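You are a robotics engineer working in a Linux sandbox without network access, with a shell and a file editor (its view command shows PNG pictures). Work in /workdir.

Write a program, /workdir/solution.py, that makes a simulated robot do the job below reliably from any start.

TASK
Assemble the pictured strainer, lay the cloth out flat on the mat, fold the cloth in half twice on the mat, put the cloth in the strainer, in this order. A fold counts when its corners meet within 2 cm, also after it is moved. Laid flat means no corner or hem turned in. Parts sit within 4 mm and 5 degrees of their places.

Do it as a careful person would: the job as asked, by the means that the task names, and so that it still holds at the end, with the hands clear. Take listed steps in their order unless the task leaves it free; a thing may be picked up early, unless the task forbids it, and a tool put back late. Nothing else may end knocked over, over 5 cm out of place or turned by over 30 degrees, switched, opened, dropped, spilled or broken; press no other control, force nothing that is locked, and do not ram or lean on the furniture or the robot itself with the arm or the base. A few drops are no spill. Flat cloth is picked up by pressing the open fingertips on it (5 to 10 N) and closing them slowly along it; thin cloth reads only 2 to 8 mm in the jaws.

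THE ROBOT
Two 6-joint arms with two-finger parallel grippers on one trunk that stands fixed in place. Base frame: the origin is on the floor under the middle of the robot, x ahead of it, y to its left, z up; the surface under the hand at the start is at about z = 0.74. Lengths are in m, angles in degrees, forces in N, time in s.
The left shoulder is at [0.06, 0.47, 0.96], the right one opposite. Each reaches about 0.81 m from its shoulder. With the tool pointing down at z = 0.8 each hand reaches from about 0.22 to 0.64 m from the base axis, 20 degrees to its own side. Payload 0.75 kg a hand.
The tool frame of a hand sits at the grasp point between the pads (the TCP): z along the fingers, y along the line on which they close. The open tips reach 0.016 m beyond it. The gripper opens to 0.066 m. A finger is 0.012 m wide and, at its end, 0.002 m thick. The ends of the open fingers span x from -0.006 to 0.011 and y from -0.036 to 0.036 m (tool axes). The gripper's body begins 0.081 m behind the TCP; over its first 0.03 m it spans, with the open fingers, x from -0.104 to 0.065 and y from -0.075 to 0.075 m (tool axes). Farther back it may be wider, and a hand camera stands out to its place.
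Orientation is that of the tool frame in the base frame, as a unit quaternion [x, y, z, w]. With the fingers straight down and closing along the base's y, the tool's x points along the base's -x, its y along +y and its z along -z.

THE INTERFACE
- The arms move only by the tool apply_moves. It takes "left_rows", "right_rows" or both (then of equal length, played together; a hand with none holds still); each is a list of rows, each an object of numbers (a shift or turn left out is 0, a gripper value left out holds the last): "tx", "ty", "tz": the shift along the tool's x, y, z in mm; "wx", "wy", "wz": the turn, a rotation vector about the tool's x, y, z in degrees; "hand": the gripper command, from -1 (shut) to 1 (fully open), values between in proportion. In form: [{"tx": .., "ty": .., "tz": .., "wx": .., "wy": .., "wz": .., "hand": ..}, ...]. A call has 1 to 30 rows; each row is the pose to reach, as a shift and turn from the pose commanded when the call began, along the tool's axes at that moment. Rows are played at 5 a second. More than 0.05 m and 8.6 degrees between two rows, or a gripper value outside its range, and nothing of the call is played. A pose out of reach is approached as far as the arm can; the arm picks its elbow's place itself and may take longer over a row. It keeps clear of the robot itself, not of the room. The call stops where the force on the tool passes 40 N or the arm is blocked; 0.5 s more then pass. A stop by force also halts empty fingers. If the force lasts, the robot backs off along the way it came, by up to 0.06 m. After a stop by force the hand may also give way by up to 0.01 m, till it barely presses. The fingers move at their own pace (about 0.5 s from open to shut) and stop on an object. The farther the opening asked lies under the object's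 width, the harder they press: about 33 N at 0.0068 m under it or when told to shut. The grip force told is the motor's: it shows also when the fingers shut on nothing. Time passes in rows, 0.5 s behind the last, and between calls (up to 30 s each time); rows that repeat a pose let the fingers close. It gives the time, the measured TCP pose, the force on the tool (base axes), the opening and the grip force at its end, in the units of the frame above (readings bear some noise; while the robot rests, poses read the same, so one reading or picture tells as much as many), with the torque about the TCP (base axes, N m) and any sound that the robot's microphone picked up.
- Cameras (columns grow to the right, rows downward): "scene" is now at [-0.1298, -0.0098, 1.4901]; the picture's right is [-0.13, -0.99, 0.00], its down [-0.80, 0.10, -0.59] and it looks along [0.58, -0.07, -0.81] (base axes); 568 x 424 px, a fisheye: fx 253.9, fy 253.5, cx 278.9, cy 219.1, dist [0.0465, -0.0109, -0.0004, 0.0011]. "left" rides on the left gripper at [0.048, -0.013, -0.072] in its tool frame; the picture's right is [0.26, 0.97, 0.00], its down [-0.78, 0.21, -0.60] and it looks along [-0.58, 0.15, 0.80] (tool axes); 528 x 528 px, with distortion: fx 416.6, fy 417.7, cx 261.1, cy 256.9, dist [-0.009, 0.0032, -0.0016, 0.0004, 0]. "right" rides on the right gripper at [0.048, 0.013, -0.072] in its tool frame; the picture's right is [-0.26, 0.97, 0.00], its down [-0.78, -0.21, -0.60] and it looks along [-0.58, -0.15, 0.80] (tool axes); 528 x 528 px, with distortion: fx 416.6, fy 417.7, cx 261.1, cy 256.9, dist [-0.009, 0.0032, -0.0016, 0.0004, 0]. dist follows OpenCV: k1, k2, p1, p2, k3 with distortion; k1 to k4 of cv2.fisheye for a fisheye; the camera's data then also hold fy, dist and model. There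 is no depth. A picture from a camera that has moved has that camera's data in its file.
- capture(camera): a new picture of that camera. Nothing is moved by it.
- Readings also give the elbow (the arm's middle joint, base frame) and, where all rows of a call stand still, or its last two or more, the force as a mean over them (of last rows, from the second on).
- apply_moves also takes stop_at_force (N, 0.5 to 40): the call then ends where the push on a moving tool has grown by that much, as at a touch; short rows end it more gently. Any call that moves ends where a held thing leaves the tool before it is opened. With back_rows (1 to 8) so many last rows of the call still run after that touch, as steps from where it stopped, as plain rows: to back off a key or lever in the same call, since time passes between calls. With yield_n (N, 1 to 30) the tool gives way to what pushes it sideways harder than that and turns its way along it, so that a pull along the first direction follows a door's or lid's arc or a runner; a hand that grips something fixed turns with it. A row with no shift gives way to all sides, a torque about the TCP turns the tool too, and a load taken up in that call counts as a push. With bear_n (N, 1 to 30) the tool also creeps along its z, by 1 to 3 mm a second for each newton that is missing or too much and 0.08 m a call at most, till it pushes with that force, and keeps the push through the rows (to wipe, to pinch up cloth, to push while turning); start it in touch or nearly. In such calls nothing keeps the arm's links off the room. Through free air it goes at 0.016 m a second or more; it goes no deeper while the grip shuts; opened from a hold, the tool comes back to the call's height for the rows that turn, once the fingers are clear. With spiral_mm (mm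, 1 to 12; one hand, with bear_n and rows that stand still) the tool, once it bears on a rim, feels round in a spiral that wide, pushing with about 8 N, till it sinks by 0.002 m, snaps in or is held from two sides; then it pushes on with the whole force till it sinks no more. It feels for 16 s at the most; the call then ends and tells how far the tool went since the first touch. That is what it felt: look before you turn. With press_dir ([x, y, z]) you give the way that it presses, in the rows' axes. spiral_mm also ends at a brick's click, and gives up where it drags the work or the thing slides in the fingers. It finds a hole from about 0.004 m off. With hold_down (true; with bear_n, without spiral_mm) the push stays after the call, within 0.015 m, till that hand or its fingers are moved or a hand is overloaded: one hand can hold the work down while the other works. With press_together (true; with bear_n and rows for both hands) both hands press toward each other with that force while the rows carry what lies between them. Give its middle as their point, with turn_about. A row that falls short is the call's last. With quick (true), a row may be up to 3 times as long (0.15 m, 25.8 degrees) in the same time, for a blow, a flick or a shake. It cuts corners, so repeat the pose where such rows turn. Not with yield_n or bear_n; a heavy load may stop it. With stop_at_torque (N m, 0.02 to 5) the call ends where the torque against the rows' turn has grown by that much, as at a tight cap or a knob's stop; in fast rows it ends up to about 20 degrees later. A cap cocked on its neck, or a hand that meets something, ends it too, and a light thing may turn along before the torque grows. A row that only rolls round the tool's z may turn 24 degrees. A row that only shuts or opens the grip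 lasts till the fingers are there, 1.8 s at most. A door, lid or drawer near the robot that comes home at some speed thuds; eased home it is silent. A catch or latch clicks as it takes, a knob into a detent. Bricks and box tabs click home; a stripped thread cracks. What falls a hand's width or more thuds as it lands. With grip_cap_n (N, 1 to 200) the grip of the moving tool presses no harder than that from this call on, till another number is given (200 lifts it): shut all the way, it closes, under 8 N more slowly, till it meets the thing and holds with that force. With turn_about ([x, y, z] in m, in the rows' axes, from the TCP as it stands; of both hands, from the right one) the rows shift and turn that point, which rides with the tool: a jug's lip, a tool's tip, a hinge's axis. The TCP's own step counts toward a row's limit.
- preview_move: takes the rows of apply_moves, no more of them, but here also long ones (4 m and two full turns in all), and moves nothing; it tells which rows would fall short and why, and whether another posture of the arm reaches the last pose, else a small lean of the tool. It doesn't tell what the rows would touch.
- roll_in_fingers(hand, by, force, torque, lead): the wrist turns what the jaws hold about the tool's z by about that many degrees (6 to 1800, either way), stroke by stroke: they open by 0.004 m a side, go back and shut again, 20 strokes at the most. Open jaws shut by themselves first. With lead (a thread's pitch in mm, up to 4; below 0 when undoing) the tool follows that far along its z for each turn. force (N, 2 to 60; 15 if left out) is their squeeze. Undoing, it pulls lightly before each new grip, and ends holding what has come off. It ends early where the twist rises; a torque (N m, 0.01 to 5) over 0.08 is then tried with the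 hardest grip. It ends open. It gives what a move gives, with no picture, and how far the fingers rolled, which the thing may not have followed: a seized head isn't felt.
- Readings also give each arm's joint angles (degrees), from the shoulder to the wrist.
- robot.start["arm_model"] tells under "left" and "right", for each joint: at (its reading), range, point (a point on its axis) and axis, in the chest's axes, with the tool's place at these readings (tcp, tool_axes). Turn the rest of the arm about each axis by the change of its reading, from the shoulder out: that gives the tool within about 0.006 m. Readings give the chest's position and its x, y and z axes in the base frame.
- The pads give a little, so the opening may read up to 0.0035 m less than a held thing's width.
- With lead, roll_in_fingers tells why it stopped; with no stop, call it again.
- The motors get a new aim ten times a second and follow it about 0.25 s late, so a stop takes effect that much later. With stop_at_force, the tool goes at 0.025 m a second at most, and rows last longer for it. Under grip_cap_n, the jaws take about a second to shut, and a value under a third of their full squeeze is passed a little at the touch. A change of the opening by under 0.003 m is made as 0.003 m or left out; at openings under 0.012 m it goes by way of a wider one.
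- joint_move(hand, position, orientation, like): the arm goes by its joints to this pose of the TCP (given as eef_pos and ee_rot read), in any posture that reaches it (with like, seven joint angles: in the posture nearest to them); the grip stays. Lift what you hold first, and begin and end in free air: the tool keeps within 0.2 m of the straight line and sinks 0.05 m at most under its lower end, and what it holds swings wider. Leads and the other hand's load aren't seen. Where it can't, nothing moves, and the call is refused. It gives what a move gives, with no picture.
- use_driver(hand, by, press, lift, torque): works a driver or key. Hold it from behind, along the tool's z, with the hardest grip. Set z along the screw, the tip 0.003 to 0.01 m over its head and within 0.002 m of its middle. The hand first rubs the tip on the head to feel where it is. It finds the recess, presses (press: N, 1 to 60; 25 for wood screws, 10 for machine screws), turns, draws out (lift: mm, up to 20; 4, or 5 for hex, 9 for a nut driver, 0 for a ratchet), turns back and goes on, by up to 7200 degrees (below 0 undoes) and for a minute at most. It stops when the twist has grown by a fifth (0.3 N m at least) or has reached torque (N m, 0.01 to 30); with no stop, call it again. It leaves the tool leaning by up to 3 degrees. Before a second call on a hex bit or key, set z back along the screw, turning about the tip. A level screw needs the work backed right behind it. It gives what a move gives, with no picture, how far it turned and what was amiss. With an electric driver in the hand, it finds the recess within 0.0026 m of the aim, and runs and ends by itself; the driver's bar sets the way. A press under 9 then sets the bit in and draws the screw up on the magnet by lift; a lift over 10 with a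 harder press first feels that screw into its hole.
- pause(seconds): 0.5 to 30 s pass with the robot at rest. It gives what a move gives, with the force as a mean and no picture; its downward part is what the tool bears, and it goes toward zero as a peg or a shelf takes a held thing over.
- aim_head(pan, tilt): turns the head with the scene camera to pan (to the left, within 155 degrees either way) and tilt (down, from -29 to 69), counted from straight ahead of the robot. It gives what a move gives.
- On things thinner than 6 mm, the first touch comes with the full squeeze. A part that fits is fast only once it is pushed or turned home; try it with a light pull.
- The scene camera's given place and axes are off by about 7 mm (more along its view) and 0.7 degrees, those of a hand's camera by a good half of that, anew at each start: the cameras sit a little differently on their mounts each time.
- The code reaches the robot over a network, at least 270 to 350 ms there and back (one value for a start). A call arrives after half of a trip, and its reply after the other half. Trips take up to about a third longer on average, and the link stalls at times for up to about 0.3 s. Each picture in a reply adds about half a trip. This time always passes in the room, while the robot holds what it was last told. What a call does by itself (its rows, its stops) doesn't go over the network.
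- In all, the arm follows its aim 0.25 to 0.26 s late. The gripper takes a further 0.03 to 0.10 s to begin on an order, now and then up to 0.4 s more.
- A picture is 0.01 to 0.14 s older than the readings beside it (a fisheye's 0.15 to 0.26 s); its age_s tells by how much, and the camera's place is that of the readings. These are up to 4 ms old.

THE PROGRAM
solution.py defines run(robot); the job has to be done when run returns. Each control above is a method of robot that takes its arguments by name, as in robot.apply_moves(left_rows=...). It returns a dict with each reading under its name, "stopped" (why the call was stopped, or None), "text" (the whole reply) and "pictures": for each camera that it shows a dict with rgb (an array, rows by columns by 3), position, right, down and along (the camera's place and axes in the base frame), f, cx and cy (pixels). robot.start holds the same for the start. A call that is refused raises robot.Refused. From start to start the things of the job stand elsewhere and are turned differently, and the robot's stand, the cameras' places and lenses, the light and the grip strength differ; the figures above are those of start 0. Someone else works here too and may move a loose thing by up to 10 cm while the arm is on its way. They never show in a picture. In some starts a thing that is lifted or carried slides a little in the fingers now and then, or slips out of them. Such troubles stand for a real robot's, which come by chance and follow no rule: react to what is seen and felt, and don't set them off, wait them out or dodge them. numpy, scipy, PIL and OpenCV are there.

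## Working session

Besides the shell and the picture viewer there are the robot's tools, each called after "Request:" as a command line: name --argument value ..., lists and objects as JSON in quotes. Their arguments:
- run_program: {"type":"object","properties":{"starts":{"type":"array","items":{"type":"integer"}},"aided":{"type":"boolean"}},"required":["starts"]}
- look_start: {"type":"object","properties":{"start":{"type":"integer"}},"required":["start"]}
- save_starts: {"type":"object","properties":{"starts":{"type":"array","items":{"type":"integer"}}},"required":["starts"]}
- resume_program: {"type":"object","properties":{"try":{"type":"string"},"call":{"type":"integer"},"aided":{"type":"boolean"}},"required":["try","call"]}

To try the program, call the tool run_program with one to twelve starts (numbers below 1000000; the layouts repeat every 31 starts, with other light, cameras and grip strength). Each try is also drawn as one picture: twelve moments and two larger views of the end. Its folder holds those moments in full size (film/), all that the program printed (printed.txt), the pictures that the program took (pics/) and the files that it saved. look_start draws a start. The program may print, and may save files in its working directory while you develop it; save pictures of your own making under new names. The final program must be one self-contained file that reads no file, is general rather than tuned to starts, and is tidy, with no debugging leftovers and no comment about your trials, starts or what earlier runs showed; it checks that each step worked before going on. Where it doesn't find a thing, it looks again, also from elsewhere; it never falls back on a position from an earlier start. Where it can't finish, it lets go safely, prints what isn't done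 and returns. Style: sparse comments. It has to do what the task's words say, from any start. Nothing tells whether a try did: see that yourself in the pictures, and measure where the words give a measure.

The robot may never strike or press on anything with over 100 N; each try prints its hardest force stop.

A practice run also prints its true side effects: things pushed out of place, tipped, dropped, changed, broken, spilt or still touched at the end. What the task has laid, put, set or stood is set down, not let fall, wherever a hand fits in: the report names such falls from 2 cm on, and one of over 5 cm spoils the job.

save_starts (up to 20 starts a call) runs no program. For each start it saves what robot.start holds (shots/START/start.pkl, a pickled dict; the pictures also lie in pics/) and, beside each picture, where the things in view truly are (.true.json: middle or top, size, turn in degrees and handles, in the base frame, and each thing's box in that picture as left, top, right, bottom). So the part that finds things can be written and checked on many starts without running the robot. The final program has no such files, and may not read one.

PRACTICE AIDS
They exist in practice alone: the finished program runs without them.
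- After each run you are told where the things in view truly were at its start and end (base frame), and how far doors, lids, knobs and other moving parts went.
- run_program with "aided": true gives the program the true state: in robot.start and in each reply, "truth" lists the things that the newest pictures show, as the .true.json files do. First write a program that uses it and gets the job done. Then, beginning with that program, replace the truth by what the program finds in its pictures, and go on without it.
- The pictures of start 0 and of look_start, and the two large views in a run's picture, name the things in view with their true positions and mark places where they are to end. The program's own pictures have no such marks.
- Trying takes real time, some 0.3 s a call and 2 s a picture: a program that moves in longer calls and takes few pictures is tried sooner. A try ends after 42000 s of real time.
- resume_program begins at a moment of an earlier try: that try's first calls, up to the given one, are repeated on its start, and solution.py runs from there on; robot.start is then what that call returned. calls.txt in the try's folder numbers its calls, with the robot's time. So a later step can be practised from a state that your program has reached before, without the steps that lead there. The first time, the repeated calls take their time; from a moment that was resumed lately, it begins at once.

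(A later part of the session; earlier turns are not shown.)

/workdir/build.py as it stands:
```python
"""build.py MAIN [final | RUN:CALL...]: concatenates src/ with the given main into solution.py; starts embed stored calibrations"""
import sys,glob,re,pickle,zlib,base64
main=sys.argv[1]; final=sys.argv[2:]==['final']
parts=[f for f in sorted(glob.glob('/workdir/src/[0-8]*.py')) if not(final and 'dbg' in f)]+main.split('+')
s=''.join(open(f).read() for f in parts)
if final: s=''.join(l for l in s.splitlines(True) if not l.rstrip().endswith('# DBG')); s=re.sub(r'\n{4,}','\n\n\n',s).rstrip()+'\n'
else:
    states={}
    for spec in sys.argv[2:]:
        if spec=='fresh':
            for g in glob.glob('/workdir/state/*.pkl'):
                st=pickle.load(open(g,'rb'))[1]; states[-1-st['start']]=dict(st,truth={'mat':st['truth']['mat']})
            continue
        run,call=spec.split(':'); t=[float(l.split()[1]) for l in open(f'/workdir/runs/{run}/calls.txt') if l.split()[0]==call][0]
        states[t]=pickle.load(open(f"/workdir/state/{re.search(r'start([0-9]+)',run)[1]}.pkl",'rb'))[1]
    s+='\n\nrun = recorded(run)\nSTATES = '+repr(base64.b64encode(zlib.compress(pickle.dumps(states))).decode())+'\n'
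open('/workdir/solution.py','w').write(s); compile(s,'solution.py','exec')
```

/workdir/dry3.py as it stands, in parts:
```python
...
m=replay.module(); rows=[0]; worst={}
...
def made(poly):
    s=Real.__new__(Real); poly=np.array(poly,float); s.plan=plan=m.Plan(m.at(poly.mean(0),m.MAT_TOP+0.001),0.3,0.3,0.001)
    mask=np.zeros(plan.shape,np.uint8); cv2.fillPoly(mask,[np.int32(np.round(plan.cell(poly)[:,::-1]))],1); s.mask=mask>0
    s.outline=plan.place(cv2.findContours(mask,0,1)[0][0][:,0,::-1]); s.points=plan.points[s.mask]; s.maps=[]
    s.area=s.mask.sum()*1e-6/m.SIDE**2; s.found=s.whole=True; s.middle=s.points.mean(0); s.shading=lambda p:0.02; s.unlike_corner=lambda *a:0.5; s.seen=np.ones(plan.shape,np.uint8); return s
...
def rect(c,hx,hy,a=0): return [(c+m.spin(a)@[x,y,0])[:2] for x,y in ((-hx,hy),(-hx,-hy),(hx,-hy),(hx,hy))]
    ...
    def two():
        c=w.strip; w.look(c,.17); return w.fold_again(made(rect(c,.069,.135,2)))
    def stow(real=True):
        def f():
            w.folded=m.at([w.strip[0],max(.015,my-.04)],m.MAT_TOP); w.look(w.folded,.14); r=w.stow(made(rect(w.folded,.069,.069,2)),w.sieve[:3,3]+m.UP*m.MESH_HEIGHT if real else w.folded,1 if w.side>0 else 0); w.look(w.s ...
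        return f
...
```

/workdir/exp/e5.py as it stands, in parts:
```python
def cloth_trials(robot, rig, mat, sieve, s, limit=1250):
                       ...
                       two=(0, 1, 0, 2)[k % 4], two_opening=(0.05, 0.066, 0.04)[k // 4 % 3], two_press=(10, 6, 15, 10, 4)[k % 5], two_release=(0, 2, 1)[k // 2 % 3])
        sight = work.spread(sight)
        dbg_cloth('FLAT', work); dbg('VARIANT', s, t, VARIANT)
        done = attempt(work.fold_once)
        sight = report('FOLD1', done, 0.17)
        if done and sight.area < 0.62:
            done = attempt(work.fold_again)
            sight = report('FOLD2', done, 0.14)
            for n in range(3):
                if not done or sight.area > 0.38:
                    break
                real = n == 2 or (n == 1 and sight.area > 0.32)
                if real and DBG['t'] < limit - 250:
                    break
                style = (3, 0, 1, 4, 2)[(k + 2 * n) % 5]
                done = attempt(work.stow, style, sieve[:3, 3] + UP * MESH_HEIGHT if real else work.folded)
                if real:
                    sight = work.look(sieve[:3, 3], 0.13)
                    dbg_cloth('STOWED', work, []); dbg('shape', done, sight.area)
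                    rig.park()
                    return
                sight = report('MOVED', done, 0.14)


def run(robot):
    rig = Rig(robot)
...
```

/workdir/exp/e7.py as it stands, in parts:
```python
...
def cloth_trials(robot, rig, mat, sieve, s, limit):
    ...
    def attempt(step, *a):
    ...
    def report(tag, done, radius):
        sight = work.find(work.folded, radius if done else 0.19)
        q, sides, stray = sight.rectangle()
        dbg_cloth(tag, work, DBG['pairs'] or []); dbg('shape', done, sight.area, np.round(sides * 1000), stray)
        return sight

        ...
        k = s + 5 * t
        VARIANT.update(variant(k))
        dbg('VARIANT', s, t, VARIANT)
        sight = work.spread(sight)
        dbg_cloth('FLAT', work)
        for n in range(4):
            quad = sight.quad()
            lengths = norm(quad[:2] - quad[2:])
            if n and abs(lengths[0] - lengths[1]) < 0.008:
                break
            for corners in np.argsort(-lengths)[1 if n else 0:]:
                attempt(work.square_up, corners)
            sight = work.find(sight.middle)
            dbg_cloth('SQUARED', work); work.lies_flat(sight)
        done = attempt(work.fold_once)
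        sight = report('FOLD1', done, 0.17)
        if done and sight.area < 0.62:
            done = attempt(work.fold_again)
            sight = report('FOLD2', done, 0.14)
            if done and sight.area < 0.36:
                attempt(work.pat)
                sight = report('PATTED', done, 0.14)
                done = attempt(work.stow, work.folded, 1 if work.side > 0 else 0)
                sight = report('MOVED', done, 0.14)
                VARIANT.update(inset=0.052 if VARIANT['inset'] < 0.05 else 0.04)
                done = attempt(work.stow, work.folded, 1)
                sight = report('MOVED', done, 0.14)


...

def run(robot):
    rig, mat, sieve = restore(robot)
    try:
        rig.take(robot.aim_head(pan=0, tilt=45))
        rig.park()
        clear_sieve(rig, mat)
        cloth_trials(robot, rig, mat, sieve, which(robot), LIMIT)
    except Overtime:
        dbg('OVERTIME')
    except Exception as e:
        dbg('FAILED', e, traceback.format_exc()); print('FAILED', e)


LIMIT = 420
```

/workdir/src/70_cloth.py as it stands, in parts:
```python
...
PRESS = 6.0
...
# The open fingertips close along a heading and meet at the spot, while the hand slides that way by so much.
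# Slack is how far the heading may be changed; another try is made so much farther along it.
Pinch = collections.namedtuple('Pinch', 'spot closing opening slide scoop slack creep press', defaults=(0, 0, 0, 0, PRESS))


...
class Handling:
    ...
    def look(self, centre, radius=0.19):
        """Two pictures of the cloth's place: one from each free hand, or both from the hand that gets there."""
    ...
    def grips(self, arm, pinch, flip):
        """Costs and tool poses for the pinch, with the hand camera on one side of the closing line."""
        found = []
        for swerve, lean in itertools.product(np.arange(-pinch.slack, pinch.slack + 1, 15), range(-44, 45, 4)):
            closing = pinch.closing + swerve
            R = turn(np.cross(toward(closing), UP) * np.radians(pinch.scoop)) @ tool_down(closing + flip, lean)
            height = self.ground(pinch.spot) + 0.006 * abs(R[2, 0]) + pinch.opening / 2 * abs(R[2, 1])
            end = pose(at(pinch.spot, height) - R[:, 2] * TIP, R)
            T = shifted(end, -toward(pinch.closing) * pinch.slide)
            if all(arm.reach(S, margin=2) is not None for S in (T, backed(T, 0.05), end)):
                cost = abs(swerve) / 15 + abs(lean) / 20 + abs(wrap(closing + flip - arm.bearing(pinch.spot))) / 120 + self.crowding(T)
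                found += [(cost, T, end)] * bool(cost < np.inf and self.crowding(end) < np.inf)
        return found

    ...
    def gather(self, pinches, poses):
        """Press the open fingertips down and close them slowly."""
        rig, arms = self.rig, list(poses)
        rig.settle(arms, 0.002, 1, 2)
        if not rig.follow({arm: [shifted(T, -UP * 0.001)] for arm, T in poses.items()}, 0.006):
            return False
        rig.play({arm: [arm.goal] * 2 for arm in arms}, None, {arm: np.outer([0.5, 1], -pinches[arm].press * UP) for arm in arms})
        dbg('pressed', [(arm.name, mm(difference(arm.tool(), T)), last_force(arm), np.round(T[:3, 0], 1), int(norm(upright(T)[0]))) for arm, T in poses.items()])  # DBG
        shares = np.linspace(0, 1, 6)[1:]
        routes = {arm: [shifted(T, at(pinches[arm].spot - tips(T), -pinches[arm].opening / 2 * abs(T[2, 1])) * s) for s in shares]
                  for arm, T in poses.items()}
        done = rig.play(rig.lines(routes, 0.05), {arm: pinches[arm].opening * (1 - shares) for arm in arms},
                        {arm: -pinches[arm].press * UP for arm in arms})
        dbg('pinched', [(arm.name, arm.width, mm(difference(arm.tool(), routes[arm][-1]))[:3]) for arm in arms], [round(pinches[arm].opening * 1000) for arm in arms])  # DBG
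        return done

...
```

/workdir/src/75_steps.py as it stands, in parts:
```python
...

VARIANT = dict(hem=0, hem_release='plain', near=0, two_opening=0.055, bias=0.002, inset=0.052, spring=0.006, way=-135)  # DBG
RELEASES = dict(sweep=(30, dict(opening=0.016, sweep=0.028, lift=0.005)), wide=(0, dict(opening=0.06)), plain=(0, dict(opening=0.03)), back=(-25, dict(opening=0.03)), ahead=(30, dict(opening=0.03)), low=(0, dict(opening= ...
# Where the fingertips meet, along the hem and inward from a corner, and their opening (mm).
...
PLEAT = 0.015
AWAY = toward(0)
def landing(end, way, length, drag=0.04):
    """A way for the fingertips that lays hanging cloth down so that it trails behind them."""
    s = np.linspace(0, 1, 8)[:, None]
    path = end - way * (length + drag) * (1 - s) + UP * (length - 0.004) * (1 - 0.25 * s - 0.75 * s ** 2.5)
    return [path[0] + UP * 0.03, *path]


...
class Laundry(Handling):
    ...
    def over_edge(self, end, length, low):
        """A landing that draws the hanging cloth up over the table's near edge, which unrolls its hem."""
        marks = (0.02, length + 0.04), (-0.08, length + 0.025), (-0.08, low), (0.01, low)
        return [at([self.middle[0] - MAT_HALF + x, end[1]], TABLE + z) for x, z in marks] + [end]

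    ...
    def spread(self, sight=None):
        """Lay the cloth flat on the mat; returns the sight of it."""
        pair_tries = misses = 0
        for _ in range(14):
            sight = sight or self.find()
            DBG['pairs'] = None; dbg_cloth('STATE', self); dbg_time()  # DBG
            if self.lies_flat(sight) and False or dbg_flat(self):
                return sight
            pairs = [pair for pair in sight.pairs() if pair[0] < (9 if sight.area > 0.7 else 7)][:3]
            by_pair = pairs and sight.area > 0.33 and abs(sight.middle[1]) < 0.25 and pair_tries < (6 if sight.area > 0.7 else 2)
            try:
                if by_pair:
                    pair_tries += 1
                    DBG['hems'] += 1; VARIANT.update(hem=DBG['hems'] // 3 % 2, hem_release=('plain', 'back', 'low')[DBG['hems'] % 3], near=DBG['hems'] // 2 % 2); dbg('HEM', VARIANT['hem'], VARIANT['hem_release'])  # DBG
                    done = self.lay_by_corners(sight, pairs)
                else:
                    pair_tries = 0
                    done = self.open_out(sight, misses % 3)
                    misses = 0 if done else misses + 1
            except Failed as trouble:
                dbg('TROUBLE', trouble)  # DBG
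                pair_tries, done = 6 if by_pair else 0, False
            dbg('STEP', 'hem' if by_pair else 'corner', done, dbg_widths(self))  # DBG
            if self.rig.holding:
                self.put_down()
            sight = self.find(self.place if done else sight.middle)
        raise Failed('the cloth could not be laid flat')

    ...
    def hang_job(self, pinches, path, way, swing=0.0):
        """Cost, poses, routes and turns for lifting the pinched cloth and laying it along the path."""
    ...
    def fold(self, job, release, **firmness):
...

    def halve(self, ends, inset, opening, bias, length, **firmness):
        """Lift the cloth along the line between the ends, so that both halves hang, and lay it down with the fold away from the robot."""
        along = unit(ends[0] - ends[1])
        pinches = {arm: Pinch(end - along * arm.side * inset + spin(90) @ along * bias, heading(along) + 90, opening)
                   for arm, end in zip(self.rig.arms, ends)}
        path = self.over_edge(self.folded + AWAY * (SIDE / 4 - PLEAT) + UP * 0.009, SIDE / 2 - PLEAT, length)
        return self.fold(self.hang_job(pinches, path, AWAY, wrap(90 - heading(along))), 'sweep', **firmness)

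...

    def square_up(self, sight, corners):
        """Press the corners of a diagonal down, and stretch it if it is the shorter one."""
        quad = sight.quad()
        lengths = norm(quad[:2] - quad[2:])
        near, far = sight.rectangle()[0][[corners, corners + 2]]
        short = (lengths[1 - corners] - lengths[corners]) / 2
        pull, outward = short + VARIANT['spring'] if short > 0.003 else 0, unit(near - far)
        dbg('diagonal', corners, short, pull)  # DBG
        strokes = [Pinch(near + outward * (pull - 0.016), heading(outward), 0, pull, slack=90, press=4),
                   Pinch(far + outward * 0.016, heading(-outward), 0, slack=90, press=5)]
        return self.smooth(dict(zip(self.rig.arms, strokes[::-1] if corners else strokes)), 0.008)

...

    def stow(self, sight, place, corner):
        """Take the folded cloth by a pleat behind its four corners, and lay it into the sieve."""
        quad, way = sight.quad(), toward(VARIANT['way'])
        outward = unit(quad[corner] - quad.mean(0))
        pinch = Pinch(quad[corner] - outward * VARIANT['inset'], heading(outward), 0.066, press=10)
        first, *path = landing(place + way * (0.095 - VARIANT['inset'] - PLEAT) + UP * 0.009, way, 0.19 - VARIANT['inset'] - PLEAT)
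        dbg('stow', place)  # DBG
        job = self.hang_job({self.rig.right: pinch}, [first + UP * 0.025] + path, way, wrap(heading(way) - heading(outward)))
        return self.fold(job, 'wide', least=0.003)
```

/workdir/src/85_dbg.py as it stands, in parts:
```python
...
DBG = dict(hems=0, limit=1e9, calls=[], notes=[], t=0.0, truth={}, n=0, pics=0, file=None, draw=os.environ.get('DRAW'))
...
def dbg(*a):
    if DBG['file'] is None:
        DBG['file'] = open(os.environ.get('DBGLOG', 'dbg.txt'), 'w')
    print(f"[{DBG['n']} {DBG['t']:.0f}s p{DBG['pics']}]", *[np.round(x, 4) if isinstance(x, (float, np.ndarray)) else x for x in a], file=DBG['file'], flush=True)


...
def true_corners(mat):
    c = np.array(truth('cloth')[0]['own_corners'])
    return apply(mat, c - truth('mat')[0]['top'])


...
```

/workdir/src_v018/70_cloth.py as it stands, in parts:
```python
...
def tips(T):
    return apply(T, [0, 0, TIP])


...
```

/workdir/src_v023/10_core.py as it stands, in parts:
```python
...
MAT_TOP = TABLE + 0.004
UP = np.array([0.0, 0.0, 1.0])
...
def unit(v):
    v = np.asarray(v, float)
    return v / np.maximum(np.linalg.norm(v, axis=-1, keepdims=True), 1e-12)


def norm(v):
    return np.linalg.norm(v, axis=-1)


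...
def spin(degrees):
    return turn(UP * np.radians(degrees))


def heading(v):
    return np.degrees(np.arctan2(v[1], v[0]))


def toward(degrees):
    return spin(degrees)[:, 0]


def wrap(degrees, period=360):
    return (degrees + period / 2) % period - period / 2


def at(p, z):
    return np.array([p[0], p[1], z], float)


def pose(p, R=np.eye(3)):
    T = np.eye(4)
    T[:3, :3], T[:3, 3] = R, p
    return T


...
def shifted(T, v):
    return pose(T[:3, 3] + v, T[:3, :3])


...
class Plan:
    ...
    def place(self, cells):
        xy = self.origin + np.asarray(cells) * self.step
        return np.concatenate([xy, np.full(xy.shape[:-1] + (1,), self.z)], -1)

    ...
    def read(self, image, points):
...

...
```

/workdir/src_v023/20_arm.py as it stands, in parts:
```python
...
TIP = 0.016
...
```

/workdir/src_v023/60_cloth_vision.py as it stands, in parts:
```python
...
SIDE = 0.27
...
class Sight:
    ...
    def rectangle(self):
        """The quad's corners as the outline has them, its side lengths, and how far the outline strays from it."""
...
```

```bash
cd /workdir && rm -rf src_v024 && cp -r src src_v024 && python3 - <<'E'
import re
p='src/70_cloth.py'; s=open(p).read()
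s=s.replace("""# Slack is how far the heading may be changed; another try is made so much farther along it.
Pinch = collections.namedtuple('Pinch', 'spot closing opening slide scoop slack creep press', defaults=(0, 0, 0, 0, PRESS))""",
"""# Slack is how far the heading may be changed; another try is made so much farther along it.
# With edge, it is the lower corner of a leaning fingertip that comes to the spot.
Pinch = collections.namedtuple('Pinch', 'spot closing opening slide scoop slack creep press edge', defaults=(0, 0, 0, 0, PRESS, 0))""")
s=s.replace("""            end = pose(at(pinch.spot, height) - R[:, 2] * TIP, R)
""","""            aside = R[:, 0] * np.clip(R[2, 0] / 0.2, -1, 1) * 0.005 * pinch.edge
            end = pose(at(pinch.spot + aside, height) - R[:, 2] * TIP, R)
""")
s=s.replace("""        routes = {arm: [shifted(T, at(pinches[arm].spot - tips(T), -pinches[arm].opening / 2 * abs(T[2, 1])) * s) for s in shares]
                  for arm, T in poses.items()}""","""        slides = {arm: at(toward(pinches[arm].closing) * pinches[arm].slide, -pinches[arm].opening / 2 * abs(T[2, 1])) for arm, T in poses.items()}
        routes = {arm: [shifted(T, slides[arm] * s) for s in shares] for arm, T in poses.items()}""")
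open(p,'w').write(s)

p='src/75_steps.py'; s=open(p).read()
s=s.replace("VARIANT = dict(hem=0, hem_release='plain', near=0, two_opening=0.055, bias=0.002, inset=0.052, spring=0.006, way=-135)","VARIANT = dict(hem=0, hem_release='low', near=1, margin=0.008, two_opening=0.044, hem_opening=0.04, touch=0.005, two_release='sweep', bias=0.001, stow='tip', stow_opening=0.055, spring=0.007, way=-135)")
s=s.replace("RELEASES = dict(","RELEASES = dict(leave=(0, dict(opening=0.04, sweep=0.0)), ")
s=s.replace("""DBG['hems'] += 1; VARIANT.update(hem=DBG['hems'] // 3 % 2, hem_release=('plain', 'back', 'low')[DBG['hems'] % 3], near=DBG['hems'] // 2 % 2);""","""VARIANT.update(hem=(pair_tries - 1) // 2 % 2);""")
a=s.index("    def halve("); b=s.index("    def square_up(")
s=s[:a]+'''    def halve(self, pinches, length, release):
        """Lift the cloth by a pleat in each hand, so that both halves hang, and lay it down with the fold away from the robot."""
        along = pinches[self.rig.left].spot - pinches[self.rig.right].spot
        path = self.over_edge(self.folded + AWAY * (SIDE / 4 - PLEAT) + UP * 0.009, SIDE / 2 - PLEAT, length)
        return self.fold(self.hang_job(pinches, path, AWAY, wrap(90 - heading(along))), release)

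    def fold_once(self, sight):
        """The upper half is left a little shorter, so that the second fold can be lifted by the lower layer."""
        quad = sight.rectangle()[0]
        ends = (quad[0] + quad[3]) / 2, (quad[1] + quad[2]) / 2
        along = unit(ends[0] - ends[1])
        self.folded = self.strip
        return self.halve({arm: Pinch(end - along * arm.side * 0.025 + spin(90) @ along * VARIANT['margin'], heading(along) + 90, 0.04)
                           for arm, end in zip(self.rig.arms, ends)}, 0.085, 'sweep')

    def fold_again(self, sight):
        quad = sight.quad()
        self.folded = at([self.strip[0], max(0.01, self.middle[1] - 0.08)], MAT_TOP)
        hem, crease = (quad[0] + quad[1]) / 2, (quad[2] + quad[3]) / 2
        across = unit(crease - hem)
        bias = spin(90 * self.side) @ across * VARIANT['bias']
        pinches = [Pinch(crease - across * 0.017 + bias, heading(across) + 90, VARIANT['two_opening']),
                   Pinch(hem + across * VARIANT['touch'] + bias, heading(across) + 90, VARIANT['hem_opening'], edge=1)]
        return self.halve(dict(zip(self.rig.arms, pinches[::self.side])), 0.075, VARIANT['two_release'])

'''+s[b:]
a=s.index("    def stow(")
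s=s[:a]+'''    def stow(self, sight, place, corner):
        """Take the folded cloth by its closed corner, and lay it into the sieve."""
        quad, way, opening = sight.quad(), toward(VARIANT['way']), VARIANT['stow_opening']
        outward = unit(quad[corner] - quad.mean(0))
        reach = 0.095
        if VARIANT['stow'] == 'mid':  # DBG
            outward = unit((quad[corner] + quad[VARIANT['other']]) / 2 - quad.mean(0)); reach = 0.067  # DBG
        edge = quad.mean(0) + outward * ((sight.outline - quad.mean(0)) @ outward).max()
        inset = opening - 0.01
        pinch = Pinch(edge - outward * inset, heading(-outward), opening, slide=opening / 2, scoop=6)
        first, *path = landing(place + way * (reach - inset) + UP * 0.009, way, 2 * reach - inset)
        dbg('stow', place)  # DBG
        job = self.hang_job({self.rig.right: pinch}, [first + UP * 0.025] + path, way, wrap(heading(way) - heading(outward)))
        return self.fold(job, 'leave', least=0.003)
'''
open(p,'w').write(s)

p='exp/e7.py'; s=open(p).read()
a=s.index("                attempt(work.pat)"); b=s.index("def run(robot)")
s=s[:a]+'''                for n in range(3):
                    c, quad = true_corners(mat), sight.quad()
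                    if norm(c[:, None] - c[None]).max() > 0.06 or not done:
                        break
                    corner = (np.argmin(norm(quad - c.mean(0))) + 2) % 4
                    VARIANT.update(stow='tip', stow_opening=(0.055, 0.042, 0.066)[(k + n) % 3], way=heading(quad[corner] - quad.mean(0)) // 90 * 90 + 45 if n else -45)
                    dbg('STOW', VARIANT['stow'], VARIANT['stow_opening'], VARIANT['way'])
                    done = attempt(work.stow, at([0.4, mat[1, 3] - 0.06], MAT_TOP), corner)
                    work.folded = at([0.4, mat[1, 3] - 0.06], MAT_TOP)
                    sight = report('MOVED', done, 0.14)


def variant(k):
    return dict(margin=(0.008, 0.006, 0.01)[k % 3], two_release=('sweep', 'ahead')[k // 3 % 2])


'''+s[b:]
s=s.replace("LIMIT = 420","LIMIT = 380").replace("abs(lengths[0] - lengths[1]) < 0.008","abs(lengths[0] - lengths[1]) < 0.006")
open('exp/e8.py','w').write(s)

p='dry3.py'; s=open(p).read()
s=s.replace("w.folded=m.at([w.strip[0],max(.015,my-.04)],m.MAT_TOP); w.look(w.folded,.14); r=w.stow(made(rect(w.folded,.069,.069,2)),w.sieve[:3,3]+m.UP*m.MESH_HEIGHT if real else w.folded,1 if w.side>0 else 0)",
"m.VARIANT['way']=-45; w.folded=m.at([w.strip[0],max(.01,my-.08)],m.MAT_TOP); w.look(w.folded,.14); r=w.stow(made(rect(w.folded,.069,.069,2)),w.sieve[:3,3]+m.UP*m.MESH_HEIGHT if real else m.at([.4,my-.06],m.MAT_TOP),3 if w.side>0 else 2)")
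s=s.replace("made(rect(c,.069,.135,2))","made(rect(c,.072,.135,2))")
open(p,'w').write(s)
E
python3 build.py exp/e8.py fresh && python3 dry3.py one two stow mock; grep -E "=====|pressed|fold plan" /tmp/dbg.txt | sed -E 's/array//g' | cut -c1-250
```

```text
-0.05 one True rows 106 cpu 2.1 {'jump': 0.131, 'gap': 0.018}
-0.05 two True rows 114 cpu 4.8 {'jump': 0.187, 'gap': 0.01}
-0.05 stow True rows 166 cpu 1.0 {'jump': 0.165, 'gap': 0.016}
-0.05 mock True rows 156 cpu 1.0 {'jump': 0.13, 'gap': 0.188}
0 one True rows 108 cpu 2.0 {'jump': 0.142, 'gap': 0.033}
0 two True rows 113 cpu 2.7 {'jump': 0.205, 'gap': 0.01}
0 stow FAILED the hands do not reach across the cloth rows 29 cpu 0.4 {'jump': 0.184, 'gap': 0.042}
0 mock FAILED the hands do not reach across the cloth rows 12 cpu 0.3 {'jump': 0.13, 'gap': 0.063}
0.05 one True rows 107 cpu 2.0 {'jump': 0.128, 'gap': 0.019}
0.05 two True rows 112 cpu 5.4 {'jump': 0.179, 'gap': 0.01}
0.05 stow FAILED the hands do not reach across the cloth rows 28 cpu 0.3 {'jump': 0.152, 'gap': 0.044}
0.05 mock FAILED the hands do not reach across the cloth rows 12 cpu 0.3 {'jump': 0.13, 'gap': 0.063}
0.1 one True rows 106 cpu 1.9 {'jump': 0.174, 'gap': 0.022}
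0.1 two True rows 107 cpu 6.4 {'jump': 0.217, 'gap': 0.008}
0.1 stow FAILED the hands do not reach across the cloth rows 29 cpu 0.3 {'jump': 0.207, 'gap': 0.013}
0.1 mock FAILED the hands do not reach across the cloth rows 12 cpu 0.3 {'jump': 0.123, 'gap': 0.026}
[0 0s p0] ===== -0.05 one
[0 0s p0] fold plan 3.0246 [('left', ([0.4228, 0.0697]), -2), ('right', ([ 0.4313, -0.1503]), -2)] 0.0
[0 0s p0] pressed [('left', ([-0.,  0., -1., -0., -0.,  0.]), 0, ([-0.,  1.,  0.]), 0), ('right', ([-0., -0., -1.,  0., -0.,  0.]), 0, ([-0.,  1.,  0.]), 0)]
[0 0s p0] ===== -0.05 two
[0 0s p0] fold plan 7.5771 [('left', ([ 0.3181, -0.0452]), -91), ('right', ([ 0.4401, -0.0412]), -91)] 0.0
[0 0s p0] pressed [('left', ([-0.,  0., -1., -0.,  0., -0.]), 0, ([-1. , -0. , -0.3]), 15), ('right', ([-0., -0., -1.,  0., -0.,  0.]), 0, ([-1. , -0. ,  0.1]), 7)]
[0 0s p0] ===== -0.05 stow
[0 0s p0] fold plan 0.3139 [('right', ([ 0.4233, -0.0262]), -1)] -45.0
[0 0s p0] pressed [('right', ([-0., -0., -1.,  0., -0.,  0.]), 0, ([-0.7, -0.7,  0. ]), 6)]
[0 0s p0] pressed [('right', ([-0., -0., -1.,  0., -0.,  0.]), 0, ([-0.7, -0.7,  0. ]), 6)]
[0 0s p0] pressed [('right', ([-0., -0., -1.,  0., -0.,  0.]), 0, ([-0.7, -0.7,  0. ]), 6)]
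[0 0s p0] ===== -0.05 mock
[0 0s p0] fold plan 0.1191 [('right', ([ 0.4233, -0.0262]), -1)] -45.0
[0 0s p0] pressed [('right', ([-0., -0., -1.,  0., -0.,  0.]), 0, ([-0.7, -0.7,  0. ]), 6)]
[0 0s p0] pressed [('right', ([-0., -0., -1.,  0., -0.,  0.]), 0, ([-0.7, -0.7,  0. ]), 6)]
[0 0s p0] pressed [('right', ([-0., -0., -1.,  0., -0.,  0.]), 0, ([-0.7, -0.7,  0. ]), 6)]
[0 0s p0] ===== 0 one
[0 0s p0] fold plan 3.0777 [('left', ([0.4228, 0.1097]), -2), ('right', ([ 0.4313, -0.1103]), -2)] 0.0
[0 0s p0] pressed [('left', ([-0.,  0., -1., -0., -0.,  0.]), 0, ([-0.,  1.,  0.]), 0), ('right', ([-0., -0., -1.,  0., -0.,  0.]), 0, ([-0.,  1.,  0.]), 0)]
[0 0s p0] ===== 0 two
[0 0s p0] fold plan 7.4853 [('left', ([0.44  , 0.0308]), 88), ('right', ([0.318 , 0.0268]), 88)] 0.0
[0 0s p0] pressed [('left', ([-0.,  0., -1., -0., -0., -0.]), 0, ([-1. , -0. ,  0.1]), 4), ('right', ([-0., -0., -1.,  0.,  0., -0.]), 0, ([-0.9, -0. , -0.3]), 19)]
[0 0s p0] ===== 0 stow
[0 0s p0] ===== 0 mock
[0 0s p0] ===== 0.05 one
[0 0s p0] fold plan 3.1175 [('left', ([0.4228, 0.1397]), -2), ('right', ([ 0.4313, -0.0803]), -2)] 0.0
[0 0s p0] pressed [('left', ([-0.,  0., -1., -0., -0., -0.]), 0, ([-0.,  1.,  0.]), 0), ('right', ([-0., -0., -1.,  0., -0.,  0.]), 0, ([-0.,  1.,  0.]), 0)]
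[0 0s p0] ===== 0.05 two
[0 0s p0] fold plan 7.3411 [('left', ([0.44  , 0.0448]), 88), ('right', ([0.318 , 0.0408]), 88)] 0.0
[0 0s p0] pressed [('left', ([-0.,  0., -1., -0., -0., -0.]), 0, ([-1. , -0. ,  0.1]), 7), ('right', ([-0., -0., -1.,  0.,  0.,  0.]), 0, ([-1. , -0. , -0.3]), 15)]
[0 0s p0] ===== 0.05 stow
[0 0s p0] ===== 0.05 mock
[0 0s p0] ===== 0.1 one
[0 0s p0] fold plan 2.9316 [('left', ([0.4228, 0.1847]), -2), ('right', ([ 0.4313, -0.0353]), -2)] 0.0
[0 0s p0] pressed [('left', ([-0.,  0., -1., -0., -0., -0.]), 0, ([ 0., -1.,  0.]), 0), ('right', ([-0., -0., -1.,  0., -0., -0.]), 0, ([ 0., -1.,  0.]), 0)]
[0 0s p0] ===== 0.1 two
[0 0s p0] fold plan 8.4645 [('left', ([0.44  , 0.0728]), 88), ('right', ([0.318 , 0.0688]), 88)] 0.0
[0 0s p0] pressed [('left', ([-0.,  0., -1., -0., -0., -0.]), 0, ([-1. , -0. ,  0.1]), 7), ('right', ([-0., -0., -1.,  0.,  0.,  0.]), 0, ([-1. , -0. , -0.3]), 15)]
[0 0s p0] ===== 0.1 stow
[0 0s p0] ===== 0.1 mock
```

```bash
cd /workdir && python3 - <<'E'
p='src/75_steps.py'; s=open(p).read()
s=s.replace("""        job = self.hang_job({self.rig.right: pinch}, [first""","""        arm = self.rig.left if outward[1] > 0 and place[2] < 0.76 else self.rig.right
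        job = self.hang_job({arm: pinch}, [first""")
open(p,'w').write(s)
p='exp/e8.py'; s=open(p).read()
s=s.replace("way=heading(quad[corner] - quad.mean(0)) // 90 * 90 + 45 if n else -45)","way=45 * work.side)")
s=s.replace("""                    done = attempt(work.stow, at([0.4, mat[1, 3] - 0.06], MAT_TOP), corner)
                    work.folded = at([0.4, mat[1, 3] - 0.06], MAT_TOP)
""","""                    work.folded = at([0.4, mat[1, 3] + 0.04 * work.side], MAT_TOP)
                    done = attempt(work.stow, work.folded, corner)
""")
open(p,'w').write(s)
p='dry3.py'; s=open(p).read()
s=s.replace("m.VARIANT['way']=-45;","m.VARIANT['way']=-45 if real else 45*w.side;").replace("m.at([.4,my-.06],m.MAT_TOP)","m.at([.4,my+.04*w.side],m.MAT_TOP)")
open(p,'w').write(s)
E
python3 build.py exp/e8.py fresh && python3 dry3.py mock far near1 sq0
```

```text
-0.05 far True rows 113 cpu 2.5 {'jump': 0.189, 'gap': 0.013}
-0.05 near1 True rows 115 cpu 3.6 {'jump': 0.141, 'gap': 0.02}
-0.05 sq0 True rows 62 cpu 3.3 {'jump': 0.153, 'gap': 0.016}
-0.05 mock True rows 146 cpu 1.0 {'jump': 0.132, 'gap': 0.116}
0 far True rows 115 cpu 2.5 {'jump': 0.171, 'gap': 0.025}
0 near1 True rows 114 cpu 3.5 {'jump': 0.143, 'gap': 0.012}
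0 sq0 True rows 66 cpu 2.8 {'jump': 0.151, 'gap': 0.018}
0 mock True rows 144 cpu 0.9 {'jump': 0.161, 'gap': 0.108}
0.05 far True rows 113 cpu 2.5 {'jump': 0.176, 'gap': 0.013}
0.05 near1 True rows 116 cpu 3.4 {'jump': 0.156, 'gap': 0.02}
0.05 sq0 True rows 63 cpu 2.6 {'jump': 0.125, 'gap': 0.02}
0.05 mock True rows 146 cpu 0.9 {'jump': 0.161, 'gap': 0.094}
0.1 far FAILED no two corners of the cloth are in reach rows 14 cpu 1.2 {'jump': 0.101, 'gap': 0.022}
0.1 near1 True rows 93 cpu 3.2 {'jump': 0.13, 'gap': 0.017}
0.1 sq0 True rows 62 cpu 2.3 {'jump': 0.135, 'gap': 0.018}
0.1 mock True rows 151 cpu 0.8 {'jump': 0.216, 'gap': 0.008}
```

Request:
run_program --starts '[0,1,2,3,4,5,6,7,10,11]' --aided true

```text
start 0: the program ran to its end; ended at 497 s after 219 calls; force stops 0; side effects: none; picture: runs/025_start0/film.png
truly, at the start (base frame, m): bearer rail middle [0.568, -0.399, 0.757], turned -91.0 degrees; bearer rail middle [0.756, -0.447, 0.757], turned -93.0 degrees; bearer rail middle [0.659, -0.173, 0.757], turned -86.0 degrees; strainer middle [0.387, 0.274, 0.758], turned -86.0 degrees; cloth middle [0.605, 0.208, 0.757], its own corners [[0.647, 0.301, 0.741], [0.632, 0.202, 0.741], [0.604, 0.084, 0.748], [0.618, 0.283, 0.747]], 27% lying open; mat top [0.453, -0.05, 0.744], turned 90.0 degrees; strain sieve top [0.387, 0.274, 0.751], turned -86.0 degrees; stoneware dish middle [0.398, -0.375, 0.765], turned -90.0 degrees
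truly, at the end (base frame, m): bearer rail middle [0.568, -0.399, 0.757], turned -91.0 degrees; bearer rail middle [0.756, -0.447, 0.757], turned -93.0 degrees; bearer rail middle [0.659, -0.173, 0.757], turned -86.0 degrees; strainer middle [0.362, 0.541, 0.758], turned -87.0 degrees; cloth middle [0.368, -0.006, 0.752], its own corners [[0.308, 0.064, 0.749], [0.277, 0.005, 0.746], [0.277, 0.009, 0.745], [0.313, 0.069, 0.745]], 29% lying open; mat top [0.453, -0.05, 0.744], turned 90.0 degrees; strain sieve top [0.362, 0.541, 0.751], turned -87.0 degrees; leaflet middle [0.813, -0.045, 0.873], turned -88.0 degrees; stoneware dish middle [0.398, -0.375, 0.765], turned -90.0 degrees

start 1: the program ran to its end; ended at 488 s after 195 calls; force stops 0; side effects: none; picture: runs/025_start1/film.png
truly, at the start (base frame, m): bearer rail middle [0.558, -0.252, 0.757], turned -96.0 degrees; bearer rail middle [0.716, -0.315, 0.757], turned -87.0 degrees; bearer rail middle [0.633, -0.25, 0.757], turned -81.0 degrees; strainer middle [0.381, 0.395, 0.758], turned -84.0 degrees; cloth middle [0.584, 0.402, 0.755], its own corners [[0.677, 0.468, 0.742], [0.644, 0.372, 0.741], [0.53, 0.336, 0.741], [0.572, 0.469, 0.774]], 31% lying open; mat top [0.453, 0.1, 0.744], turned 90.0 degrees; strain sieve top [0.381, 0.395, 0.751], turned -84.0 degrees
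truly, at the end (base frame, m): bearer rail middle [0.558, -0.252, 0.757], turned -96.0 degrees; bearer rail middle [0.716, -0.315, 0.757], turned -87.0 degrees; bearer rail middle [0.633, -0.25, 0.757], turned -81.0 degrees; strainer middle [0.361, 0.541, 0.758], turned -84.0 degrees; cloth middle [0.361, 0.1, 0.75], its own corners [[0.338, -0.091, 0.746], [0.414, 0.097, 0.762], [0.302, 0.289, 0.752], [0.43, 0.119, 0.748]], 50% lying open; mat top [0.453, 0.1, 0.744], turned 90.0 degrees; strain sieve top [0.361, 0.541, 0.751], turned -84.0 degrees; stoneware dish middle [0.398, -0.225, 0.765], turned -90.0 degrees

start 2: the program ran to its end; ended at 391 s after 185 calls; force stops 0; side effects: none; picture: runs/025_start2/film.png
truly, at the start (base frame, m): bearer rail middle [0.565, -0.299, 0.757], turned -91.0 degrees; bearer rail middle [0.603, -0.27, 0.757], turned -90.0 degrees; bearer rail middle [0.685, -0.237, 0.757], turned -92.0 degrees; strainer middle [0.386, 0.444, 0.758], turned -179.0 degrees; cloth middle [0.571, 0.336, 0.757], its own corners [[0.643, 0.421, 0.741], [0.642, 0.331, 0.744], [0.532, 0.228, 0.742], [0.58, 0.382, 0.762]], 27% lying open; mat top [0.453, 0.05, 0.744], turned 90.0 degrees; strain sieve top [0.386, 0.444, 0.751], turned -179.0 degrees; stoneware dish middle [0.398, -0.275, 0.765], turned -90.0 degrees; leaflet middle [0.794, 0.161, 0.873], turned -94.0 degrees
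truly, at the end (base frame, m): bearer rail middle [0.565, -0.299, 0.757], turned -91.0 degrees; bearer rail middle [0.603, -0.27, 0.757], turned -90.0 degrees; bearer rail middle [0.685, -0.237, 0.757], turned -92.0 degrees; strainer middle [0.369, 0.542, 0.758], turned -179.0 degrees; cloth middle [0.379, 0.07, 0.752], its own corners [[0.326, 0.008, 0.757], [0.328, -0.017, 0.756], [0.331, -0.015, 0.748], [0.364, 0.059, 0.745]], 26% lying open; mat top [0.453, 0.05, 0.744], turned 90.0 degrees; strain sieve top [0.369, 0.542, 0.751], turned -179.0 degrees; stoneware dish middle [0.398, -0.275, 0.765], turned -90.0 degrees

start 3: the program ran to its end; ended at 628 s after 267 calls; force stops 0; side effects: none; picture: runs/025_start3/film.png
truly, at the start (base frame, m): bearer rail middle [0.552, -0.363, 0.757], turned -89.0 degrees; bearer rail middle [0.601, -0.381, 0.757], turned -90.0 degrees; bearer rail middle [0.692, -0.368, 0.757], turned -91.0 degrees; strainer middle [0.378, 0.307, 0.758], turned 7.0 degrees; cloth middle [0.599, 0.244, 0.757], its own corners [[0.668, 0.329, 0.741], [0.64, 0.242, 0.741], [0.576, 0.154, 0.741], [0.602, 0.232, 0.781]], 29% lying open; mat top [0.453, -0.05, 0.744], turned 90.0 degrees; strain sieve top [0.378, 0.307, 0.751], turned 7.0 degrees
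truly, at the end (base frame, m): bearer rail middle [0.552, -0.363, 0.757], turned -89.0 degrees; bearer rail middle [0.601, -0.381, 0.757], turned -90.0 degrees; bearer rail middle [0.692, -0.368, 0.757], turned -91.0 degrees; strainer middle [0.357, 0.54, 0.758], turned 7.0 degrees; cloth middle [0.374, -0.083, 0.75], its own corners [[0.292, -0.058, 0.759], [0.314, -0.039, 0.758], [0.306, -0.037, 0.745], [0.303, -0.027, 0.747]], 28% lying open; mat top [0.453, -0.05, 0.744], turned 90.0 degrees; strain sieve top [0.357, 0.54, 0.751], turned 7.0 degrees; stoneware dish middle [0.398, -0.375, 0.765], turned -90.0 degrees

start 4: the program ran to its end; ended at 509 s after 228 calls; force stops 0; side effects: none; picture: runs/025_start4/film.png
truly, at the start (base frame, m): bearer rail middle [0.549, -0.298, 0.757], turned -89.0 degrees; bearer rail middle [0.6, -0.284, 0.757], turned -87.0 degrees; bearer rail middle [0.706, -0.346, 0.757], turned -76.0 degrees; strainer middle [0.381, 0.453, 0.758], turned 7.0 degrees; cloth middle [0.604, 0.359, 0.758], its own corners [[0.682, 0.435, 0.741], [0.678, 0.334, 0.741], [0.567, 0.3, 0.741], [0.618, 0.408, 0.765]], 28% lying open; mat top [0.453, 0.05, 0.744], turned 90.0 degrees; strain sieve top [0.381, 0.453, 0.751], turned 7.0 degrees; stoneware dish middle [0.398, -0.275, 0.765], turned -90.0 degrees; leaflet middle [0.728, 0.028, 0.873], turned -90.0 degrees
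truly, at the end (base frame, m): bearer rail middle [0.549, -0.298, 0.757], turned -89.0 degrees; bearer rail middle [0.6, -0.284, 0.757], turned -87.0 degrees; bearer rail middle [0.706, -0.346, 0.757], turned -76.0 degrees; strainer middle [0.366, 0.549, 0.758], turned 8.0 degrees; cloth middle [0.301, 0.022, 0.749], its own corners [[0.302, -0.108, 0.753], [0.246, 0.058, 0.742], [0.429, 0.095, 0.76], [0.287, -0.118, 0.745]], 46% lying open; mat top [0.453, 0.05, 0.744], turned 90.0 degrees; strain sieve top [0.366, 0.549, 0.751], turned 8.0 degrees; stoneware dish middle [0.398, -0.275, 0.765], turned -90.0 degrees

start 5: the program ran to its end; ended at 423 s after 165 calls; force stops 0; side effects: none; picture: runs/025_start5/film.png
truly, at the start (base frame, m): bearer rail middle [0.554, -0.361, 0.757], turned -89.0 degrees; bearer rail middle [0.635, -0.387, 0.757], turned -93.0 degrees; bearer rail middle [0.71, -0.41, 0.757], turned 96.0 degrees; strainer middle [0.372, 0.295, 0.758], turned -94.0 degrees; cloth middle [0.617, 0.239, 0.763], its own corners [[0.661, 0.328, 0.741], [0.643, 0.229, 0.741], [0.601, 0.123, 0.746], [0.646, 0.312, 0.765]], 22% lying open; mat top [0.453, -0.05, 0.744], turned 90.0 degrees; strain sieve top [0.372, 0.295, 0.751], turned -94.0 degrees; stoneware dish middle [0.398, -0.375, 0.765], turned -90.0 degrees
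truly, at the end (base frame, m): bearer rail middle [0.554, -0.361, 0.757], turned -89.0 degrees; bearer rail middle [0.635, -0.387, 0.757], turned -93.0 degrees; bearer rail middle [0.71, -0.41, 0.757], turned 96.0 degrees; strainer middle [0.359, 0.545, 0.758], turned -95.0 degrees; cloth middle [0.452, -0.018, 0.747], its own corners [[0.523, -0.178, 0.762], [0.465, 0.071, 0.758], [0.375, 0.148, 0.741], [0.303, -0.115, 0.745]], 78% lying open; mat top [0.453, -0.05, 0.744], turned 90.0 degrees; strain sieve top [0.359, 0.545, 0.751], turned -95.0 degrees; stoneware dish middle [0.398, -0.375, 0.765], turned -90.0 degrees

start 6: the program ran to its end; ended at 490 s after 206 calls; force stops 0; side effects: none; picture: runs/025_start6/film.png
truly, at the start (base frame, m): bearer rail middle [0.553, -0.373, 0.757], turned -87.0 degrees; bearer rail middle [0.603, -0.385, 0.757], turned -89.0 degrees; bearer rail middle [0.682, -0.332, 0.757], turned -92.0 degrees; strainer middle [0.375, 0.323, 0.758], turned 84.0 degrees; cloth middle [0.613, 0.262, 0.758], its own corners [[0.685, 0.328, 0.741], [0.648, 0.24, 0.741], [0.573, 0.196, 0.749], [0.603, 0.341, 0.757]], 23% lying open; mat top [0.453, -0.05, 0.744], turned 90.0 degrees; strain sieve top [0.375, 0.323, 0.751], turned 84.0 degrees; stoneware dish middle [0.398, -0.375, 0.765], turned -90.0 degrees
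truly, at the end (base frame, m): bearer rail middle [0.553, -0.373, 0.757], turned -87.0 degrees; bearer rail middle [0.603, -0.385, 0.757], turned -89.0 degrees; bearer rail middle [0.682, -0.332, 0.757], turned -92.0 degrees; strainer middle [0.37, 0.535, 0.758], turned 83.0 degrees; cloth middle [0.362, -0.028, 0.753], its own corners [[0.309, 0.09, 0.745], [0.303, 0.088, 0.745], [0.296, -0.177, 0.745], [0.293, -0.036, 0.745]], 43% lying open; mat top [0.453, -0.05, 0.744], turned 90.0 degrees; strain sieve top [0.37, 0.535, 0.751], turned 83.0 degrees; stoneware dish middle [0.398, -0.375, 0.765], turned -90.0 degrees

start 7: the program ran to its end; ended at 429 s after 197 calls; force stops 0; side effects: none; picture: runs/025_start7/film.png
truly, at the start (base frame, m): bearer rail middle [0.557, -0.435, 0.757], turned -92.0 degrees; bearer rail middle [0.603, -0.37, 0.757], turned -90.0 degrees; bearer rail middle [0.653, -0.29, 0.757], turned -98.0 degrees; strainer middle [0.385, 0.282, 0.758], turned -84.0 degrees; cloth middle [0.596, 0.262, 0.756], its own corners [[0.646, 0.353, 0.741], [0.627, 0.245, 0.741], [0.562, 0.154, 0.741], [0.618, 0.323, 0.742]], 25% lying open; mat top [0.453, -0.05, 0.744], turned 90.0 degrees; strain sieve top [0.385, 0.282, 0.751], turned -84.0 degrees; stoneware dish middle [0.398, -0.375, 0.765], turned -90.0 degrees
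truly, at the end (base frame, m): bearer rail middle [0.557, -0.435, 0.757], turned -92.0 degrees; bearer rail middle [0.603, -0.37, 0.757], turned -90.0 degrees; bearer rail middle [0.653, -0.29, 0.757], turned -98.0 degrees; strainer middle [0.367, 0.542, 0.758], turned -84.0 degrees; cloth middle [0.368, 0.001, 0.75], its own corners [[0.28, 0.034, 0.745], [0.313, 0.074, 0.748], [0.311, 0.077, 0.754], [0.276, 0.016, 0.743]], 30% lying open; mat top [0.453, -0.05, 0.744], turned 90.0 degrees; strain sieve top [0.367, 0.542, 0.751], turned -84.0 degrees; stoneware dish middle [0.398, -0.375, 0.765], turned -90.0 degrees; leaflet middle [0.812, -0.041, 0.873], turned -94.0 degrees

start 10: the program ran to its end; ended at 393 s after 177 calls; force stops 0; side effects: none; picture: runs/025_start10/film.png
truly, at the start (base frame, m): bearer rail middle [0.553, -0.378, 0.757], turned -89.0 degrees; bearer rail middle [0.626, -0.403, 0.757], turned -81.0 degrees; bearer rail middle [0.718, -0.412, 0.757], turned 87.0 degrees; strainer middle [0.389, 0.314, 0.758], turned 0.0 degrees; cloth middle [0.626, 0.264, 0.758], its own corners [[0.682, 0.347, 0.741], [0.649, 0.247, 0.741], [0.588, 0.17, 0.761], [0.64, 0.342, 0.743]], 25% lying open; mat top [0.453, -0.05, 0.744], turned 90.0 degrees; strain sieve top [0.389, 0.314, 0.751], turned 0.0 degrees
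truly, at the end (base frame, m): bearer rail middle [0.553, -0.378, 0.757], turned -89.0 degrees; bearer rail middle [0.626, -0.403, 0.757], turned -81.0 degrees; bearer rail middle [0.718, -0.412, 0.757], turned 87.0 degrees; strainer middle [0.368, 0.544, 0.758], turned -1.0 degrees; cloth middle [0.366, -0.004, 0.75], its own corners [[0.277, 0.021, 0.755], [0.271, 0.006, 0.748], [0.308, 0.07, 0.75], [0.311, 0.072, 0.749]], 31% lying open; mat top [0.453, -0.05, 0.744], turned 90.0 degrees; strain sieve top [0.368, 0.544, 0.751], turned -1.0 degrees; stoneware dish middle [0.398, -0.375, 0.765], turned -90.0 degrees

start 11: the program ran to its end; ended at 422 s after 184 calls; force stops 0; side effects: none; picture: runs/025_start11/film.png
truly, at the start (base frame, m): bearer rail middle [0.549, -0.353, 0.757], turned 88.0 degrees; bearer rail middle [0.602, -0.261, 0.757], turned -95.0 degrees; bearer rail middle [0.673, -0.314, 0.757], turned -93.0 degrees; strainer middle [0.38, 0.384, 0.758], turned -85.0 degrees; cloth middle [0.59, 0.355, 0.762], its own corners [[0.643, 0.438, 0.741], [0.619, 0.343, 0.741], [0.57, 0.251, 0.743], [0.612, 0.408, 0.742]], 23% lying open; mat top [0.453, 0.05, 0.744], turned 90.0 degrees; strain sieve top [0.38, 0.384, 0.751], turned -85.0 degrees; stoneware dish middle [0.398, -0.275, 0.765], turned -90.0 degrees
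truly, at the end (base frame, m): bearer rail middle [0.549, -0.353, 0.757], turned 88.0 degrees; bearer rail middle [0.602, -0.261, 0.757], turned -95.0 degrees; bearer rail middle [0.673, -0.314, 0.757], turned -93.0 degrees; strainer middle [0.37, 0.54, 0.758], turned -85.0 degrees; cloth middle [0.423, 0.062, 0.746], its own corners [[0.545, -0.089, 0.747], [0.274, -0.057, 0.744], [0.306, 0.212, 0.745], [0.562, 0.17, 0.756]], 97% lying open; mat top [0.453, 0.05, 0.744], turned 90.0 degrees; strain sieve top [0.37, 0.54, 0.751], turned -85.0 degrees; stoneware dish middle [0.398, -0.275, 0.765], turned -90.0 degrees
```

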